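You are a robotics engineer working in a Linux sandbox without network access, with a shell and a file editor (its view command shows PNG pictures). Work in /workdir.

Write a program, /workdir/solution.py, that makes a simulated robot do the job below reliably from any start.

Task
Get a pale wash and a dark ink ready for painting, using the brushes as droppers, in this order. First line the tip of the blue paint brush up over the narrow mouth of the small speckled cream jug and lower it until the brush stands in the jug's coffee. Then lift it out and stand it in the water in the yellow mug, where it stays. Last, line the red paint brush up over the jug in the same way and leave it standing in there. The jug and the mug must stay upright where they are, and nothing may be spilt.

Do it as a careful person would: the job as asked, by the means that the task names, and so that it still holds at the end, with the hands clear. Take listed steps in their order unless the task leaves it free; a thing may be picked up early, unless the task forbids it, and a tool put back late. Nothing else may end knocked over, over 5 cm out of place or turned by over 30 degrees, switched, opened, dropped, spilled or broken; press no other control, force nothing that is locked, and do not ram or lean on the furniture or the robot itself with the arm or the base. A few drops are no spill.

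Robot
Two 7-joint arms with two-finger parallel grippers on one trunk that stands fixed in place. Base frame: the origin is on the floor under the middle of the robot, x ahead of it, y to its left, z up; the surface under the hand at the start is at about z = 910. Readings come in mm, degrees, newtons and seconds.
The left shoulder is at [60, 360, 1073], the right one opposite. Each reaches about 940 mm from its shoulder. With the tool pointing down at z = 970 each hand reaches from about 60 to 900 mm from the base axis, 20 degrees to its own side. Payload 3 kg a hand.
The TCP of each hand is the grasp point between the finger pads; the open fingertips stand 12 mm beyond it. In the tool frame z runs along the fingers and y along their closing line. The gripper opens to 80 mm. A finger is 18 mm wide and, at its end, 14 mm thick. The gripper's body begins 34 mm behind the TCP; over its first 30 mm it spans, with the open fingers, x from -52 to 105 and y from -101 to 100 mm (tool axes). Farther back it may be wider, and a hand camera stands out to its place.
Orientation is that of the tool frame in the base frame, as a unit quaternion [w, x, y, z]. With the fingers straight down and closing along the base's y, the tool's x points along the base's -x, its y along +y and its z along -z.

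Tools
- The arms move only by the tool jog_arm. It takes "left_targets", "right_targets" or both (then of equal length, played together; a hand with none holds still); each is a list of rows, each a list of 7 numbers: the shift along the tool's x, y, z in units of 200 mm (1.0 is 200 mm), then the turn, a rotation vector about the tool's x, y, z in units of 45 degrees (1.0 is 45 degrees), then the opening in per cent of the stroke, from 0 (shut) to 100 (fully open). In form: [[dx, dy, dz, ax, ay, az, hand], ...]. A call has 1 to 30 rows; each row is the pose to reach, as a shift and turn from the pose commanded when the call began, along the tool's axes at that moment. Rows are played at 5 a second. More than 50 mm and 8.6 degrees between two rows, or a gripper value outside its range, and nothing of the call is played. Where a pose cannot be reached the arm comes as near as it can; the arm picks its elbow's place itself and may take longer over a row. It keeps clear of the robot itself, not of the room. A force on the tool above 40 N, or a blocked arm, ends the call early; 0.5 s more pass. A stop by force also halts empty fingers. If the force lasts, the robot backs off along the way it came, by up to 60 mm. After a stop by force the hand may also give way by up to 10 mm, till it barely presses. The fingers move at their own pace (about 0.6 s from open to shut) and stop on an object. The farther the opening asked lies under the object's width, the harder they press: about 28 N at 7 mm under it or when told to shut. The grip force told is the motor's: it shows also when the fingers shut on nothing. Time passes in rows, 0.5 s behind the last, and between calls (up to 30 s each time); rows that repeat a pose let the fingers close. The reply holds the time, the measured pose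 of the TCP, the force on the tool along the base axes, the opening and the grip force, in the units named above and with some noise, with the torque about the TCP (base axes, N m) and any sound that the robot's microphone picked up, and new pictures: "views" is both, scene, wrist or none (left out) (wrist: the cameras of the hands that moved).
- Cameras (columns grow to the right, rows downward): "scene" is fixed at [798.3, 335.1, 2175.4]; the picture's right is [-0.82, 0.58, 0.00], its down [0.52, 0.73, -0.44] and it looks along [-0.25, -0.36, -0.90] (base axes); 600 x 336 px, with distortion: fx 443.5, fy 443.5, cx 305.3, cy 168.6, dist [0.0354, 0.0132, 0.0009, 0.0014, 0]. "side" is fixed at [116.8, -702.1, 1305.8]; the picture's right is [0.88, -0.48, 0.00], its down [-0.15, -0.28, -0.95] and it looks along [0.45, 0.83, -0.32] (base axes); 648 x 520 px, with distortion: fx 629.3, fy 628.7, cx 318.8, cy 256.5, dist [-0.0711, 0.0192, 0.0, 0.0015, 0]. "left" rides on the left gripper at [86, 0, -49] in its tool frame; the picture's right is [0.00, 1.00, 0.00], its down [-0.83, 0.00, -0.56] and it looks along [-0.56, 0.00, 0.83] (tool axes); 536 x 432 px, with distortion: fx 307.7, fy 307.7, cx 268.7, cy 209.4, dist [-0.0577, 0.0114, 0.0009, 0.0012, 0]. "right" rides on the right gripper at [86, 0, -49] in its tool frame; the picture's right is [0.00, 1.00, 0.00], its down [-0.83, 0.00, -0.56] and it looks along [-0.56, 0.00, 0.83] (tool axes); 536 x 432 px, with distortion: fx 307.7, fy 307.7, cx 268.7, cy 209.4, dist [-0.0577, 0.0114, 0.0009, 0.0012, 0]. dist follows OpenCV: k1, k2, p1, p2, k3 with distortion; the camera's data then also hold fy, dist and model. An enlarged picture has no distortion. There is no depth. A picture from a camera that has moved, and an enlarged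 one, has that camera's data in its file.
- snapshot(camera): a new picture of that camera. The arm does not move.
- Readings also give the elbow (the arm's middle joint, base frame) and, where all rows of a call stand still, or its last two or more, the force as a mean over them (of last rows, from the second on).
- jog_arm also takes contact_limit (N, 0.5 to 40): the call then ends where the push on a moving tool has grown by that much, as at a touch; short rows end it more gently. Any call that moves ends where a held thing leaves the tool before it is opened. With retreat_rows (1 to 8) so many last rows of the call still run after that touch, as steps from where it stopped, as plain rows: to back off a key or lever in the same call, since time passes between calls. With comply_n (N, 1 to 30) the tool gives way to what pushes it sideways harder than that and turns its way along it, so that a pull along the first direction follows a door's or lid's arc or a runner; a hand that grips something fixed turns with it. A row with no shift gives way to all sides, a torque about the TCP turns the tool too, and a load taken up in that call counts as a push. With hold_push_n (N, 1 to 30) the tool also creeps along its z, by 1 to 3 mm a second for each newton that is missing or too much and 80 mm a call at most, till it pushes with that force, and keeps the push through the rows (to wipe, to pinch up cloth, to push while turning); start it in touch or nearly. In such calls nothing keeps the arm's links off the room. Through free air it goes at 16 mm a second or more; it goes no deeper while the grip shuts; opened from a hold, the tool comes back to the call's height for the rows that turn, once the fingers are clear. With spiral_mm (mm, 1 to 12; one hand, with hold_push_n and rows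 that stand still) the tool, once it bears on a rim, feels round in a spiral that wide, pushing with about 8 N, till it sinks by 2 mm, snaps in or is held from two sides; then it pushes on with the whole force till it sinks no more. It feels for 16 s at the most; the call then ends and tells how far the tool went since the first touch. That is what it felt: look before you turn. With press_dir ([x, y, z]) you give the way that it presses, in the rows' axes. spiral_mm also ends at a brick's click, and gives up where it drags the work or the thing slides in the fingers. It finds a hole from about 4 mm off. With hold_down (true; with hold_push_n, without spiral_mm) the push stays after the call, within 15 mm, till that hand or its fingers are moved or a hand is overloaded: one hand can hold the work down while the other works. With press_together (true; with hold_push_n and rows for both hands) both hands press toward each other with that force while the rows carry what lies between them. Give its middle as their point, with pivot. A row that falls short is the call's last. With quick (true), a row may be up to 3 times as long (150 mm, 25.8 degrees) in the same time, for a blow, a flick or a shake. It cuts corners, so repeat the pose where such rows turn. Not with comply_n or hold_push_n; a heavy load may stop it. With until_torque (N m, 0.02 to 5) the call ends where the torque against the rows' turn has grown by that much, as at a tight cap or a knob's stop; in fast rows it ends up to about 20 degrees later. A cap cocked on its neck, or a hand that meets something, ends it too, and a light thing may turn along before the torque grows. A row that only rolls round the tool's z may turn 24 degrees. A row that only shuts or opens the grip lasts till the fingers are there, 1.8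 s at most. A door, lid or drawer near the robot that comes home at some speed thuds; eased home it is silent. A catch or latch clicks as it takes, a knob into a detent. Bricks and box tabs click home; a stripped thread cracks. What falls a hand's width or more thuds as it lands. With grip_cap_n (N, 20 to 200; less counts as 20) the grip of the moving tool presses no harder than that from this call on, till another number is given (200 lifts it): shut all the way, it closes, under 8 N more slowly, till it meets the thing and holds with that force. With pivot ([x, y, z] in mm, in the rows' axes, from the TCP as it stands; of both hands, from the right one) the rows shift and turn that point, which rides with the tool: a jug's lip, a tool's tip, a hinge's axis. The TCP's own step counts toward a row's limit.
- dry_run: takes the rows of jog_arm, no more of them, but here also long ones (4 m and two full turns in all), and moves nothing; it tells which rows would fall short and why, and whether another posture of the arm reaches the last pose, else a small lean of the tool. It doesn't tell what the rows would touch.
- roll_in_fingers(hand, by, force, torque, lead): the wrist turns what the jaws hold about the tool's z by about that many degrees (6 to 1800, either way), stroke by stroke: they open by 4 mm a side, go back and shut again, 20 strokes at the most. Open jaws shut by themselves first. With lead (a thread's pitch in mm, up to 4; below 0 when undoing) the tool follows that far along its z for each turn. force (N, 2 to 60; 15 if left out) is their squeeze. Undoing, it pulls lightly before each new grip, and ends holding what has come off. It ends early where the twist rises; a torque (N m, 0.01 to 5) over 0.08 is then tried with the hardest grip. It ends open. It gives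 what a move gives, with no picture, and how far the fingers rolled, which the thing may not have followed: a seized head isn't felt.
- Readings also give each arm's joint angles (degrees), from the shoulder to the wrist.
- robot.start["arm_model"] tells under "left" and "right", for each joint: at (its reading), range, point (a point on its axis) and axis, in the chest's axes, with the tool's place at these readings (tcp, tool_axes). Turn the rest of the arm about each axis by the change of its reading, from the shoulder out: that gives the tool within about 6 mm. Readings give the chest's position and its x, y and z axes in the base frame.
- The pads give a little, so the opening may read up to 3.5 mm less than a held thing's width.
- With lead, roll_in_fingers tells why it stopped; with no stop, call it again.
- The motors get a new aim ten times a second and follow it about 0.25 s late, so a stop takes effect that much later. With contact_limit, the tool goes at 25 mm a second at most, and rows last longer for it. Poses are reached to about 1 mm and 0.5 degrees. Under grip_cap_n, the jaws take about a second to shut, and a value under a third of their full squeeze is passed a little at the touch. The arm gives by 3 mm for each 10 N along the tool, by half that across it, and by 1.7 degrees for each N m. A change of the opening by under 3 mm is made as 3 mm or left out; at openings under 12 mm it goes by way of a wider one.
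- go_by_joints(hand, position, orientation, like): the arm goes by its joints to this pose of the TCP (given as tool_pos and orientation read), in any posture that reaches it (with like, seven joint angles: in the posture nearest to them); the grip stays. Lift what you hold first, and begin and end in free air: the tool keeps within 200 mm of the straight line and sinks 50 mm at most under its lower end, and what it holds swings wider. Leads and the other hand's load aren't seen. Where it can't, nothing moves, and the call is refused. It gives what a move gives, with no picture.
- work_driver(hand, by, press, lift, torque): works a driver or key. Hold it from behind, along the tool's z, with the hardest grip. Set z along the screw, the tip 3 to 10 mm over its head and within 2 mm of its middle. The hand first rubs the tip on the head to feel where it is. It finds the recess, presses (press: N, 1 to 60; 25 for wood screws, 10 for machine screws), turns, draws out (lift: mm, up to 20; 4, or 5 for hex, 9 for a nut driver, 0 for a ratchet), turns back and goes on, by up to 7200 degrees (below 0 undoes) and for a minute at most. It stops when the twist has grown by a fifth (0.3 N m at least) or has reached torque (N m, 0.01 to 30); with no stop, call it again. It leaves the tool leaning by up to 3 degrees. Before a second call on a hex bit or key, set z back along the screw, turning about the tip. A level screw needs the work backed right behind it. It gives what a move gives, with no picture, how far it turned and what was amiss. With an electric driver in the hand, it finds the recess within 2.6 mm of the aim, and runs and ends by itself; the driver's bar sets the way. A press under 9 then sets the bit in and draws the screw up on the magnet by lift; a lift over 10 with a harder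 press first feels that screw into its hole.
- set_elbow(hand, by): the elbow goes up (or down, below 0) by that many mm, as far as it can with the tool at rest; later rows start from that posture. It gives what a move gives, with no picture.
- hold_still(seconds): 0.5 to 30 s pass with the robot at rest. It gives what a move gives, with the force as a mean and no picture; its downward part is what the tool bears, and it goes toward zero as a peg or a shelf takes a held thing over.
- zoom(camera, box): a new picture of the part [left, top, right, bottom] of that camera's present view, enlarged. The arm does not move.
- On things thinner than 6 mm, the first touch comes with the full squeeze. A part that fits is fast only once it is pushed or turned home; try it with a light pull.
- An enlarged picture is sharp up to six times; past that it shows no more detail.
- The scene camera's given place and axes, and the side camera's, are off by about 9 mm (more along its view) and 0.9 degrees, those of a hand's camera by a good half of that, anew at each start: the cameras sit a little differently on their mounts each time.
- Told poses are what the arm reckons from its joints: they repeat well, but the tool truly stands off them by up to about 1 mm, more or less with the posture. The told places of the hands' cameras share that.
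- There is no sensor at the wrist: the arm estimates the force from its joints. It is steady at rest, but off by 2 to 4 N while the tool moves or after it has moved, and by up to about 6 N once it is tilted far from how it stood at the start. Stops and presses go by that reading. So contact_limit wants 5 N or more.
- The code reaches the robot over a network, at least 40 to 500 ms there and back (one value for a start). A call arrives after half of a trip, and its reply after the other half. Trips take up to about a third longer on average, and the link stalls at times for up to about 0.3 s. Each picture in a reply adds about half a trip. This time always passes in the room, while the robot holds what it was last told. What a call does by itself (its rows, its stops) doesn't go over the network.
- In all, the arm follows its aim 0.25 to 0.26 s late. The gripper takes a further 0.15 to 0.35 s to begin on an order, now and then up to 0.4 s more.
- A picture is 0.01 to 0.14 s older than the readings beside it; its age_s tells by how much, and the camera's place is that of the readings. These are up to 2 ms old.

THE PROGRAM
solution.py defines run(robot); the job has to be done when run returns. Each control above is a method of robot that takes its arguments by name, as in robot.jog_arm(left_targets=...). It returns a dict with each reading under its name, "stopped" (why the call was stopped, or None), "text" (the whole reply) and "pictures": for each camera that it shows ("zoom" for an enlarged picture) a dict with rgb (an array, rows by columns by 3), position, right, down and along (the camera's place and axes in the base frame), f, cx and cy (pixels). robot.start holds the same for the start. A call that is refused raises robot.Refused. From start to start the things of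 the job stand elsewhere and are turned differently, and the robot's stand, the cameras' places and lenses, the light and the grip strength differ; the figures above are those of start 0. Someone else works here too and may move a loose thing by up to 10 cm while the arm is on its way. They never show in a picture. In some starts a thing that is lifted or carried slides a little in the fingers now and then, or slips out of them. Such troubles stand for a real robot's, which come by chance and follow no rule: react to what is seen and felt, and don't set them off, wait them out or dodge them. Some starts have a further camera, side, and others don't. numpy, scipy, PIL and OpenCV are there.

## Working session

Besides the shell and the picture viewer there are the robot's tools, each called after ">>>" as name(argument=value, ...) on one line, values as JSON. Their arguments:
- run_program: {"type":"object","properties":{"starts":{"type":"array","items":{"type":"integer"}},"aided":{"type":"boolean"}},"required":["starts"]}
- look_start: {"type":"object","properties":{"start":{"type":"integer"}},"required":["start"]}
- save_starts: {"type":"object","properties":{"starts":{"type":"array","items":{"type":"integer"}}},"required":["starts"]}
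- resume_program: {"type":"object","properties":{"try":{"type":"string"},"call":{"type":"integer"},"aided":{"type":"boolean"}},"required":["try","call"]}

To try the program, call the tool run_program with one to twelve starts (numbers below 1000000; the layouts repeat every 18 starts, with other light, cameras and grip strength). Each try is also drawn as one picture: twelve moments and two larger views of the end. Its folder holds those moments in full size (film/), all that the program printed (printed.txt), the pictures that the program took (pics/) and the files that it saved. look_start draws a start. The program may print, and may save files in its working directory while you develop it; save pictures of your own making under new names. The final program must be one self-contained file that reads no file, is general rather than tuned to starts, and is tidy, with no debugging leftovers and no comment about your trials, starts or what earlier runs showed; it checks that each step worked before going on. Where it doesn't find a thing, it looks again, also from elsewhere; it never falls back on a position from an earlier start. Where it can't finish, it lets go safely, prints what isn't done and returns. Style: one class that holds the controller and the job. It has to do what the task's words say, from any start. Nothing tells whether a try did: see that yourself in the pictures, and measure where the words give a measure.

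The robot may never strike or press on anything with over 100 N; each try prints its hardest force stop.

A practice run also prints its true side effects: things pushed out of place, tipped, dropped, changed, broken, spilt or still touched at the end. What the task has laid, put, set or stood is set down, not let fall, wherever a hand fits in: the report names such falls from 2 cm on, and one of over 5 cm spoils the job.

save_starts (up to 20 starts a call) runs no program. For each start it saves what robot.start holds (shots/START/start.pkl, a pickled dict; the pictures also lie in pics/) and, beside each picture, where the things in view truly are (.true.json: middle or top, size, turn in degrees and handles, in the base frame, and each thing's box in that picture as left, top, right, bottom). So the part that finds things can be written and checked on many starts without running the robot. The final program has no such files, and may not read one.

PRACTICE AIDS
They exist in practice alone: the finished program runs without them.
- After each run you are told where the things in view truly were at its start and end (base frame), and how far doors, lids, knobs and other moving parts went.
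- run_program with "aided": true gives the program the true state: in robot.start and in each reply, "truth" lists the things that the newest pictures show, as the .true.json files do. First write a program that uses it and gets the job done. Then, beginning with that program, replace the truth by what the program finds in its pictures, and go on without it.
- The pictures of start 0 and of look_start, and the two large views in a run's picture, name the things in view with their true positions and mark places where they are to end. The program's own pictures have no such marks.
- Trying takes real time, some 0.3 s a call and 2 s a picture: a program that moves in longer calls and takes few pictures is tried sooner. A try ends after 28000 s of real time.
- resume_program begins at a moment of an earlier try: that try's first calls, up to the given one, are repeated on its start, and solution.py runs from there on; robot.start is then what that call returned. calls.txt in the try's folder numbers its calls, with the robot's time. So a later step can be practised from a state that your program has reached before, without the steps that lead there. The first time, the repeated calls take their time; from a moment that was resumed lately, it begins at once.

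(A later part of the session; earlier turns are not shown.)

View /tmp/a.png

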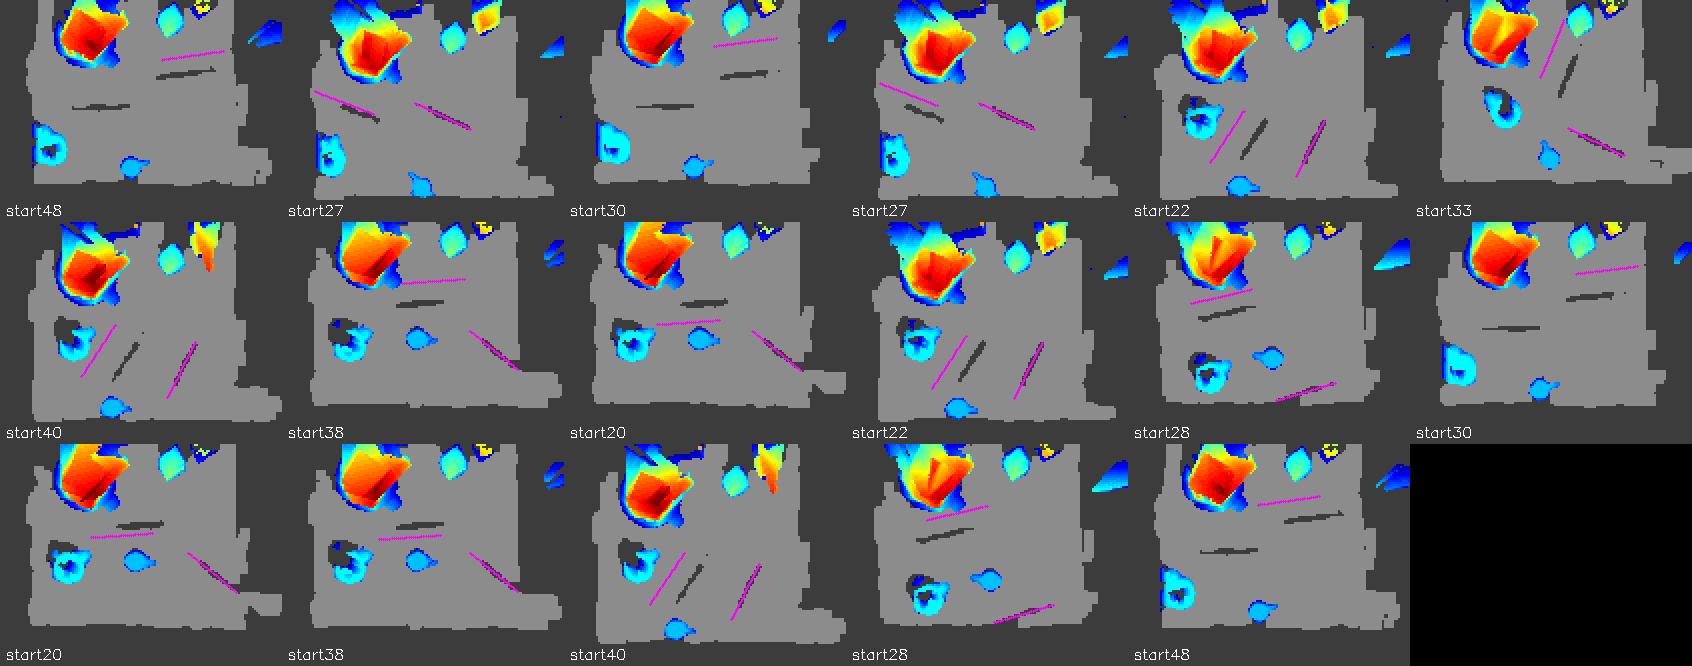

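```bash
cd /workdir/dev && wc -l p?_*.py bak2/* && cat p3_job.py
```

```text
    78 p0_head.py
   397 p1_motion.py
   318 p2_vision.py
   454 p3_job.py
    77 bak2/p0_head.py
   389 bak2/p1_motion.py
   318 bak2/p2_vision.py
   428 bak2/p3_job.py
  2459 total
    # --------------------------------------------------------------- the survey

    def go_to_lookout(self, side, lookout, jitter=0.0):
        """Takes a hand's camera to a lookout, or near it. Tells whether it got there."""
        mirror = np.array([1, 1 if side == "left" else -1, 1])
        shifts = np.array(list(itertools.product((0, -50), (0, 50), (0, -50, 50))), float)
        places = lookout[0] + shifts + self.random.uniform(-jitter, jitter, 3)
        return self.aim(side, places * mirror, lookout[1] * mirror, np.linalg.norm(shifts, axis=1) / 40)

    def park(self, *sides):
        """Takes these hands, or else both, out of the way, to where their cameras overlook the counter."""
        away = [side for side in sides or OTHER
                if side not in self.parked or not np.allclose(self.joints(side), self.parked[side], atol=1)]
        away.sort(key=lambda side: -self.pose(side)[0][2])
        # One arm may stand in the other's way, so each gets a second turn.
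        for side in away * 2:
            if side in away and self.go_to_lookout(side, PARKING):
                self.parked[side] = self.joints(side)
                away.remove(side)

    def survey(self, jitter=0.0):
        """Looks over the counter with the empty hands, and finds the vessels, the brushes and what else is there."""
        empty = [OTHER[self.held.side]] if self.held else list(OTHER)
        self.park(*empty)
        views = [self.look(side) for side in OTHER]
        for side in empty:
            views += [self.look(side) for lookout in LOOKOUTS if self.go_to_lookout(side, lookout, jitter)]
            self.park(side)
        if not self.held:
            self.calibrate(views)
            self.map_counter(views)
            self.brushes = {}
        self.map_vessels(views)
        self.map_brushes(views)
        self.update_field()

    def map_vessels(self, views):
        """Finds the vessels, and trims the map to their heights."""
        earlier, self.vessels = self.vessels, {}
        for name, shape in VESSELS.items():
            centre = self.find_vessel(views, name)
            if centre is None:
                print(f"The {name} is not to be seen.")
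                continue
            if self.held and name in earlier and np.linalg.norm(centre - earlier[name].centre) > 9:
                self.clutter[np.linalg.norm(self.cells - earlier[name].centre[:2], axis=-1) < shape.reach + 6] = 0
            off_axis, (height, radius) = np.linalg.norm(self.cells - centre[:2], axis=-1), shape.profile.max(0)
            own = (off_axis < radius + 10) | ((off_axis < shape.reach + 6) & (self.clutter < height + 110))
            self.clutter[own] = np.minimum(self.clutter[own], height)
            self.vessels[name] = Record(centre=centre, mapped=(self.clutter[off_axis < radius] > 20).mean() > 0.5)

    def map_brushes(self, views):
        """Finds the brushes that are not in a hand, and takes their traces off the map."""
        for colour in dict(STEPS):
            if self.held and self.held.colour == colour:
                continue
            brush = self.find_lying(views, colour)
            if brush:
                gaps = np.linalg.norm(self.cells[..., None, :] - self.brush_points(brush)[:, :2], axis=-1).min(-1)
                self.clutter[(gaps < 18) & (self.clutter <= 30)] = 0
            for name in self.vessels:
                brush = brush or self.find_standing(views, colour, name)
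            if brush:
                self.brushes[colour] = brush
            else:
                print(f"The {colour} brush is not to be seen.")

    def vessels_in_place(self, views, needed=None):
        """Tells whether the needed vessel shows where it was found, and no vessel's place shows empty."""
        for name, vessel in self.vessels.items():
            _, score, shown = self.best_centre(views, name, vessel.centre, 4, 2.0)
            if score < 0.15 and shown > 0.7:
                return False
        if needed:
            vessel = self.vessels[needed]
            centre, score, _ = self.best_centre(views, needed, vessel.centre, 12, 1.0)
            if score < 0.22 or np.linalg.norm(centre - vessel.centre) > 9:
                return False
            vessel.centre = (vessel.centre + centre) / 2
        return True

    def watch(self, side, name, postures):
        """Takes a hand's camera to where it sees a vessel, and the other hand at work there, from the side."""
        other, centre = OTHER[side], self.vessels[name].centre
        bearing, slope, distance = (grid.ravel() for grid in np.meshgrid(
            np.arange(0, 360, 12.0), np.radians([28, 36, 44]), [270.0, 340.0, 410.0]))
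        ways = np.cos(slope)[:, None] * self.heading(bearing) + np.sin(slope)[:, None] * UP
        places = centre + 120 * UP + distance[:, None] * ways
        square = np.abs(ways @ self.pose(other)[1][:, 1])
        hidden = np.zeros(len(places))
        worker = self.balls(other, postures[[0, len(postures) // 2]]).reshape(-1, 4)
        for height in (45, 100, 170):
            sight = np.linspace(centre + height * UP + 70 * ways, places, 14, axis=1)
            sight = np.concatenate([sight, np.full(sight.shape[:2] + (1,), 8.0)], -1)
            hidden += np.minimum(self.room_gap(sight), self.ball_gap(sight, worker)) < 0
        costs = 6 * (1 - square) + distance / 150 + 3 * hidden + self.random.uniform(0, self.variety, len(places))
        usable = square > 0.4
        return self.aim(side, places[usable], centre + 120 * UP, costs[usable], postures)

    # ------------------------------------------------------------------- plans

    def pose_for(self, hold, tip, axis, facing):
        """The tool's pose that puts a held brush's tip here, along this axis, with the fingers facing this way."""
        axes = self.frame(axis, facing) @ self.frame(hold.axis, UP).T
        return tip - self.apply(axes, hold.tip), axes

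    @staticmethod
    def fingertip_depth(down):
        """How far the fingertips reach beyond the TCP in this direction, given in the tool's axes."""
        return FINGERTIP * down[..., 2] + FINGER_HALF_WIDTH * np.abs(down[..., 0])

    def holds(self, pitches, reaches, lying):
        """The ways to hold a brush, as its tip and axis in the tool's frame."""
        for sign, pitch, reach in itertools.product((1, -1), pitches, reaches):
            cos, sin = np.cos(np.radians(pitch)), np.sin(np.radians(pitch))
            axis, ahead = np.array([sign * cos, 0, -sin]), np.array([sign * sin, 0, cos])
            depth = self.fingertip_depth(ahead) + FINGER_CLEARANCE - BRUSH_RADIUS if lying else 2.0
            cost = min(abs(reach - (115 if lying else 138)) / 22, 2) ** 2 + min(abs(pitch - 20) / 30, 2) ** 2
            hold = Record(tip=depth * ahead - reach * axis, axis=axis, reach=reach, cost=cost)
            if self.ball_gap(np.c_[self.brush_points(hold), np.full(16, 3.0)], np.array(HAND_BALLS, float)) > 4:
                yield hold

    def draws(self, brush):
        """The shortest level moves that take a lying brush from under whatever may overhang it."""
        ways = self.heading(np.arange(0, 360, 30)) @ self.frame(UP, brush.axis).T
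        moves = (np.array([0, 15, 30, 50, 75, 100])[:, None, None] * ways).reshape(-1, 3)[len(ways) - 1:]
        paths = self.brush_points(brush, count=32) + np.linspace(0, 1, 12)[:, None, None, None] * moves[:, None]
        gaps = -self.depth_in(self.field[..., 0] <= 0, paths).max(-1)
        clear = (gaps[-1] > 14) & (gaps.min(0) > np.minimum(gaps[0], 6) - 4)
        return moves[clear][:1 if clear[0] else 3]

    def grasps(self, side, brush, any_way):
        """The ways for a hand to take a brush: by its handle, or any way at all."""
        if brush.vessel:
            facings = self.heading(np.arange(0, 360, 20)) @ self.frame(brush.axis, [1, 0, 0]).T
            # A brush that points at the hand's camera can't be measured by it.
            to_camera = self.unit(CAMERA_PLACE - STAND_OFF * UP)
            return [Record(hold=hold, facing=facing, cost=hold.cost + 5 * (hold.axis @ to_camera > 0.96))
                    for hold in self.holds(range(10, 51, 10), (130, 140, 150), False) for facing in facings]
        holds = list(self.holds(range(-60, 61, 10), range(30, 151, 10), True) if any_way
                     else self.holds(range(-10, 41, 10), range(100, 151, 10), True))
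        nearer = self.unit(self.at_height(self.shoulder[side] - brush.tip, 0))
        grasps = []
        for draw, back in itertools.product(self.draws(brush), (0, 60)):
            rise = np.linspace(14 * UP, LIFT * UP + back * nearer, 12)
            path = (self.brush_points(brush) + draw + rise[:, None]).reshape(-1, 3)
            if not back or self.room_gap(np.c_[path, np.full(len(path), BRUSH_RADIUS)]) > 6:
                cost = (back + np.linalg.norm(draw)) / 60
                grasps += [Record(hold=hold, skew=0, draw=draw + 3 * UP, slant=back * nearer, cost=hold.cost + cost)
                           for hold in holds]
        return grasps

    def nudges(self, brush):
        """The ways to set the open fingers astride one end of a lying brush and sweep that end aside."""
        nudges = []
        for reach, sign in itertools.product((20, 40, 145, 165), (1, -1)):
            sweep = sign * 70 * np.cross(UP, brush.axis)
            swept = brush.tip + np.linspace(reach, BRUSH_LENGTH / 2, 6)[:, None] * brush.axis + sweep
            room = self.depth_in(self.bare & (self.field[..., 0] > 0), swept).min()
            if room > 12:
                nudges += [Record(hold=hold, skew=skew, draw=sweep, slant=0, cost=(abs(skew) - room) / 20)
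                           for hold in self.holds(range(-45, 46, 15), [reach], True) for skew in (0, 18, -18, 35, -35)]
        return nudges

    def grasp_motion(self, grasp, brush):
        """The poses on the way in to a brush, and those on the way out."""
        if brush.vessel is None:
            axis = self.turn(2, np.radians(grasp.skew)) @ brush.axis
            place, axes = self.pose_for(grasp.hold, brush.tip + grasp.hold.reach * (brush.axis - axis), axis, -UP)
            way_in = [(place + shift, axes) for shift in (LIFT * UP + grasp.slant, 14 * UP, 0)]
            way_out = [(spot + grasp.draw, axes) for spot, _ in way_in[::-1]]
            return Record(way_in=way_in, way_out=way_out, grasp=grasp, cost=grasp.cost)
        place, axes = self.pose_for(grasp.hold, brush.tip, brush.axis, grasp.facing)
        way_in = [(place + shift, axes) for shift in (50 * UP - STAND_OFF * axes[:, 2], -STAND_OFF * axes[:, 2], 0)]
        facing = Rotation.align_vectors([UP], [brush.axis])[0].apply(grasp.facing)
        way_out = [self.pose_for(grasp.hold, self.vessels[brush.vessel].centre + height * UP, UP, facing)
                   for height in (32, LIFT)]
        return Record(way_in=way_in, way_out=way_out, grasp=grasp, cost=grasp.cost)

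    def stand_motion(self, hold, name, facing):
        """The poses that line a brush up, dip it, lower it and lean it on the rim, and those that leave it there."""
        shape, centre = VESSELS[name], self.vessels[name].centre
        rim = shape.profile[-1, 0]
        way_in = [self.pose_for(hold, centre + height * UP, UP, facing)
                  for height in (LIFT, rim + 9, rim - 15, shape.floor + 10)]
        leaning = (shape.bore_height - shape.floor) * UP + (shape.bore - BRUSH_RADIUS - 4) * facing
        place, axes = self.pose_for(hold, centre + (shape.floor + 1.5) * UP, leaning, facing)
        behind = place - STAND_OFF * self.unit(axes[:, 2] - max(axes[2, 2], 0) * UP)
        way_out = [(behind, axes), (behind + 50 * UP, axes)]
        return Record(way_in=way_in + [(place, axes)], way_out=way_out, facing=facing, cost=0)

    def lay_motion(self, spot, slope):
        """The poses that lay the held brush on the counter, and those that leave it there."""
        place, axes = self.pose_for(self.held, spot.tip, np.cos(slope) * spot.axis + np.sin(slope) * UP, -UP)
        place[2] = max(place[2] + 1, COUNTER_Z + self.fingertip_depth(-axes[2]) + FINGER_CLEARANCE)
        way_in = [(place + height * UP, axes) for height in (LIFT, 14, 0)]
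        return Record(way_in=way_in, way_out=way_in[:1], spot=spot, cost=spot.cost)

    def clear_path(self, side, joints, poses, least_gap):
        """The postures on straight lines through these poses, or None if they can't be had with this gap."""
        path = self.follow(side, joints, poses)
        return path if path is not None and self.work_gap(side, path, BRUSH_OPENING).min() >= least_gap else None

    def plans(self, side, start, motions, least_gap):
        """Yields those of these motions that this arm can make, the cheapest first, with the postures passed."""
        places, axes = (np.reshape([motion.way_in[-1][k] for motion in motions], shape)
                        for k, shape in enumerate([(-1, 3), (-1, 3, 3)]))
        costs = np.array([motion.cost for motion in motions]) + self.random.uniform(0, self.variety, len(motions))
        other = self.balls(OTHER[side], self.joints(OTHER[side]))
        failed, done = [], set()
        for index, joints, cost in self.ranked(side, start, places, axes, costs, least_gap, BRUSH_OPENING):
            if index in done or any(np.abs(joints - posture).max() < 25 for k, posture in failed if k == index):
                continue
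            motion = motions[index]
            inward = self.clear_path(side, joints, motion.way_in[-2::-1], least_gap)
            outward = None if inward is None else self.clear_path(side, joints, motion.way_out, least_gap)
            if outward is None:
                failed.append((index, joints))
                if len(failed) > 25 + len(motions) // 10:
                    return
                continue
            done.add(index)
            postures = np.concatenate([inward[::-1], outward])
            crowding = max(120 - self.ball_gap(self.balls(side, postures), other).min(), 0)
            yield Record(**vars(motion), side=side, postures=postures,
                         total=cost + self.strain(side, postures).max() + crowding / 40)

    def stand_plans(self, side, start, hold, name, least_gap):
        """Yields the ways to stand a brush that is held like this in a vessel, the best first."""
        motions = [self.stand_motion(hold, name, facing) for facing in self.heading(np.arange(0, 360, 15))]
        return self.plans(side, start, motions, least_gap)

    def plan_grasp(self, brush, name, least_gap):
        """The best grasp from which a brush can be stood in this vessel (with none named: lifted at all), or None."""
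        choices = []
        for side in OTHER:
            motions = [self.grasp_motion(grasp, brush) for grasp in self.grasps(side, brush, any_way=name is None)]
            hopeless, wanted = set(), len(choices) + 3
            for plan in self.plans(side, self.joints(side), motions, least_gap):
                hold = plan.grasp.hold
                if id(hold) in hopeless:
                    continue
                sequel = next(self.stand_plans(side, plan.postures[-1], hold, name, least_gap), None) if name else plan
                if sequel:
                    choices.append((plan.total + sequel.total, plan))
                else:
                    hopeless.add(id(hold))
                if len(choices) == wanted:
                    break
        return min(choices, key=lambda choice: choice[0], default=(0, None))[1]

    def plan_nudge(self, brush, least_gap):
        """The best way to sweep a lying brush out of a tight spot, or None."""
        motions = [self.grasp_motion(nudge, brush) for nudge in self.nudges(brush)]
        plans = [next(self.plans(side, self.joints(side), motions, least_gap), None) for side in OTHER]
        return min(filter(None, plans), key=lambda plan: plan.total, default=None)

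    def plan_lay(self, name, least_gap):
        """The best way to lay the held brush on a roomy spot, from which it can be taken to this vessel (if any)."""
        side = self.held.side
        middles = self.at_height(self.cells[::6, ::6].reshape(-1, 2), COUNTER_Z + BRUSH_RADIUS)
        spots = []
        for way in self.heading(np.arange(0, 360, 30)):
            points = middles + np.linspace(-0.5, 0.5, 7)[:, None, None] * BRUSH_LENGTH * way
            gaps = self.depth_in(self.bare & (self.field[..., 0] > 0), points).min(0)
            costs = np.abs(middles[:, 0] - 640) / 60 - np.minimum(gaps, 130) / 15
            spots += [Record(tip=points[0, k], axis=way, vessel=None, cost=costs[k])
                      for k in np.argsort(costs)[:4] if gaps[k] > 30]
        for slope in np.radians([0] if name else [0, 15, 30]):
            motions = [self.lay_motion(spot, slope) for spot in spots]
            for plan in self.plans(side, self.joints(side), motions, least_gap):
                if name is None or self.plan_grasp(plan.spot, name, least_gap):
                    return plan
        return None

    @staticmethod
    def roomiest(planner, *arguments):
        """The plan made with the widest gap that allows one."""
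        return next(filter(None, (planner(*arguments, gap) for gap in PLAN_GAPS)), None)

    # ----------------------------------------------------------------- the job

    def holding(self):
        """Tells whether a brush is between the fingers, and forgets one that has slipped out."""
        if self.held and self.call("hold_still", seconds=0.5)[self.held.side + "_gripper_width"] < BRUSH_WIDTHS[0]:
            print(f"The {self.held.colour} brush has slipped out of the fingers.")
            self.grip(self.held.side, BRUSH_OPENING)
            self.held = None
        return self.held is not None

    def sight(self, side, colour):
        """The brush as the cameras show it now, or None if it or a vessel is no longer where it was."""
        brush = self.brushes[colour]
        views = [self.look(side), self.look(OTHER[side])]
        if not self.vessels_in_place(views, brush.vessel):
            return None
        if brush.vessel is None:
            return brush if self.still_lies(views, colour) else None
        seen = self.find_standing(views, colour, brush.vessel)
        if seen and np.linalg.norm(self.brush_points(seen) - self.brush_points(brush), axis=1)[8:].max() < 15:
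            return seen
        return None

    def reach_for(self, plan, colour):
        """Brings the open fingers round a brush, with a look before each stage. Gives the motion made, or None."""
        side = plan.side
        for stage in (1, 2):
            brush = self.sight(side, colour)
            motion = brush and self.grasp_motion(plan.grasp, brush)
            if motion is None:
                print(f"The {colour} brush or a vessel is not where it was.")
            elif self.slide(side, [motion.way_in[stage]], 25 if stage == 1 or brush.vessel else 10, contact_limit=8):
                continue
            else:
                print(f"The hand met something on its way to the {colour} brush.")
            self.slide(side, plan.way_in[stage - 1::-1])
            return None
        # The same goal once more takes out what the arm fell short by.
        self.slide(side, motion.way_in[2:])
        return motion

    def take(self, colour, name):
        """Takes a brush up from the counter or out of a vessel. Tells whether it is in the hand."""
        brush = self.brushes[colour]
        self.update_field(without=colour)
        plan = self.roomiest(self.plan_grasp, brush, name) or self.roomiest(self.plan_grasp, brush, None)
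        self.update_field()
        if plan is None:
            print(f"No hand can get at the {colour} brush.")
            return False
        side = plan.side
        self.grip(side, BRUSH_OPENING)
        if not self.travel(side, plan.postures[0]):
            return False
        if brush.vessel:
            self.watch(OTHER[side], brush.vessel, plan.postures)
        motion = self.reach_for(plan, colour)
        if motion is None:
            return False
        if not BRUSH_WIDTHS[0] < self.grip(side, 0) < BRUSH_WIDTHS[1]:
            print(f"The fingers missed the {colour} brush.")
            self.grip(side, BRUSH_OPENING)
            self.slide(side, plan.way_in[1::-1])
            return False
        self.held = Record(side=side, colour=colour, tip=plan.grasp.hold.tip, axis=plan.grasp.hold.axis)
        self.set_down.pop(colour, None)
        del self.brushes[colour]
        self.update_field()
        if not self.slide(side, motion.way_out, speed=60):
            self.slide(side, motion.way_out[-1:], speed=60)
        return self.holding()

    def line_up(self, name, facing, stage):
        """Brings the held brush to a stage of its way into a vessel, and corrects it by what the other camera sees."""
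        side = self.held.side
        for _ in range(5):
            motion = self.stand_motion(self.held, name, facing)
            if (self.clear_path(side, self.joints(side), motion.way_in[stage:] + motion.way_out, 0.0) is None
                    or not self.slide(side, [motion.way_in[stage]], speed=25, contact_limit=7)):
                return False
            view = self.look(OTHER[side])
            if not (self.holding() and self.vessels_in_place([view], name) and self.find_held(view)):
                return False
            distance, angle = self.apart(self.pose(side), self.stand_motion(self.held, name, facing).way_in[stage])
            if distance < 4 and angle < 2.5:
                return True
        return False

    def stand(self, name):
        """Stands the held brush in a vessel while the other hand watches. Tells whether it stands."""
        side = self.held.side
        self.park(OTHER[side])
        for gap in PLAN_GAPS:
            for plan in itertools.islice(self.stand_plans(side, self.joints(side), self.held, name, gap), 0, 8, 2):
                if not self.travel(side, plan.postures[0]):
                    return False
                if self.watch(OTHER[side], name, plan.postures):
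                    return self.lower(name, plan)
        print(f"Laying the {self.held.colour} brush down to take it anew.")
        self.lay_down(name)
        return False

    def lower(self, name, plan):
        """Lines the held brush up, lowers it into a vessel and lets go. Tells whether it is seen to stand there."""
        side, colour = self.held.side, self.held.colour
        top = self.pose(side)[0][2]
        lined_up = all(self.line_up(name, plan.facing, stage) for stage in range(3))
        motion = lined_up and self.stand_motion(self.held, name, plan.facing)
        if not (motion and self.slide(side, motion.way_in[3:4], speed=25, contact_limit=6)):
            print(f"The {colour} brush could not be lined up with the {name}.")
            place, axes = self.pose(side)
            self.slide(side, [(self.at_height(place, max(place[2], top + 15)), axes)], speed=60)
            return False
        self.slide(side, motion.way_in[4:], speed=20, contact_limit=6)
        self.held, self.set_down[colour] = None, name
        self.grip(side, BRUSH_OPENING)
        self.slide(side, motion.way_out, speed=60)
        brush = self.find_standing([self.look(side), self.look(OTHER[side])], colour, name)
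        leaning = Record(tip=self.vessels[name].centre, axis=self.unit(3 * UP + plan.facing), vessel=None)
        self.brushes[colour] = brush or leaning
        self.update_field()
        return brush is not None

    def lay_down(self, name=None):
        """Lays the held brush on a free part of the counter, if possible so that it can be taken to this vessel."""
        side = self.held.side
        plan = (name and self.roomiest(self.plan_lay, name)) or self.roomiest(self.plan_lay, None)
        if plan and self.travel(side, plan.postures[0]):
            if self.slide(side, plan.way_in[1:2], speed=25, contact_limit=8):
                self.slide(side, plan.way_in[2:], speed=10, contact_limit=7)
            self.held = None
            self.grip(side, BRUSH_OPENING)
            self.slide(side, plan.way_out)

    def stands(self, colour, name):
        """Tells whether a brush was set down in this vessel and was last seen standing there."""
        return self.set_down.get(colour) == name and colour in self.brushes and self.brushes[colour].vessel == name

    def do_step(self, colour, name):
        """Stands a brush in a vessel, looking round afresh after each mishap. Tells whether it is done."""
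        for attempt in range(ATTEMPTS):
            self.variety = min(attempt, 4)
            if attempt:
                self.holding()
                self.survey(jitter=40.0)
            if self.stands(colour, name):
                return True
            if (len(self.vessels) == len(VESSELS) and self.set_down.keys() <= self.brushes.keys()
                    and (self.holding() or colour in self.brushes)):
                if not self.held:
                    self.park()
                if (self.held or self.take(colour, name)) and self.stand(name):
                    return True
        return False

    def run(self):
        """Does the steps in their order, looks that the end state holds, and leaves the hands empty and clear."""
        self.survey()
        steps = list(STEPS)
        while steps and self.do_step(*steps[0]):
            print("The {} brush stands in the {}.".format(*steps.pop(0)))
        if not steps:
            self.survey()
            steps = [step for step in dict(STEPS).items() if not self.do_step(*step)]
        for _ in range(3):
            if self.holding():
                self.lay_down()
        self.park()
        for colour, name in steps:
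            print(f"Not done: standing the {colour} brush in the {name}.")


def run(robot):
    BrushJob(robot).run()
```

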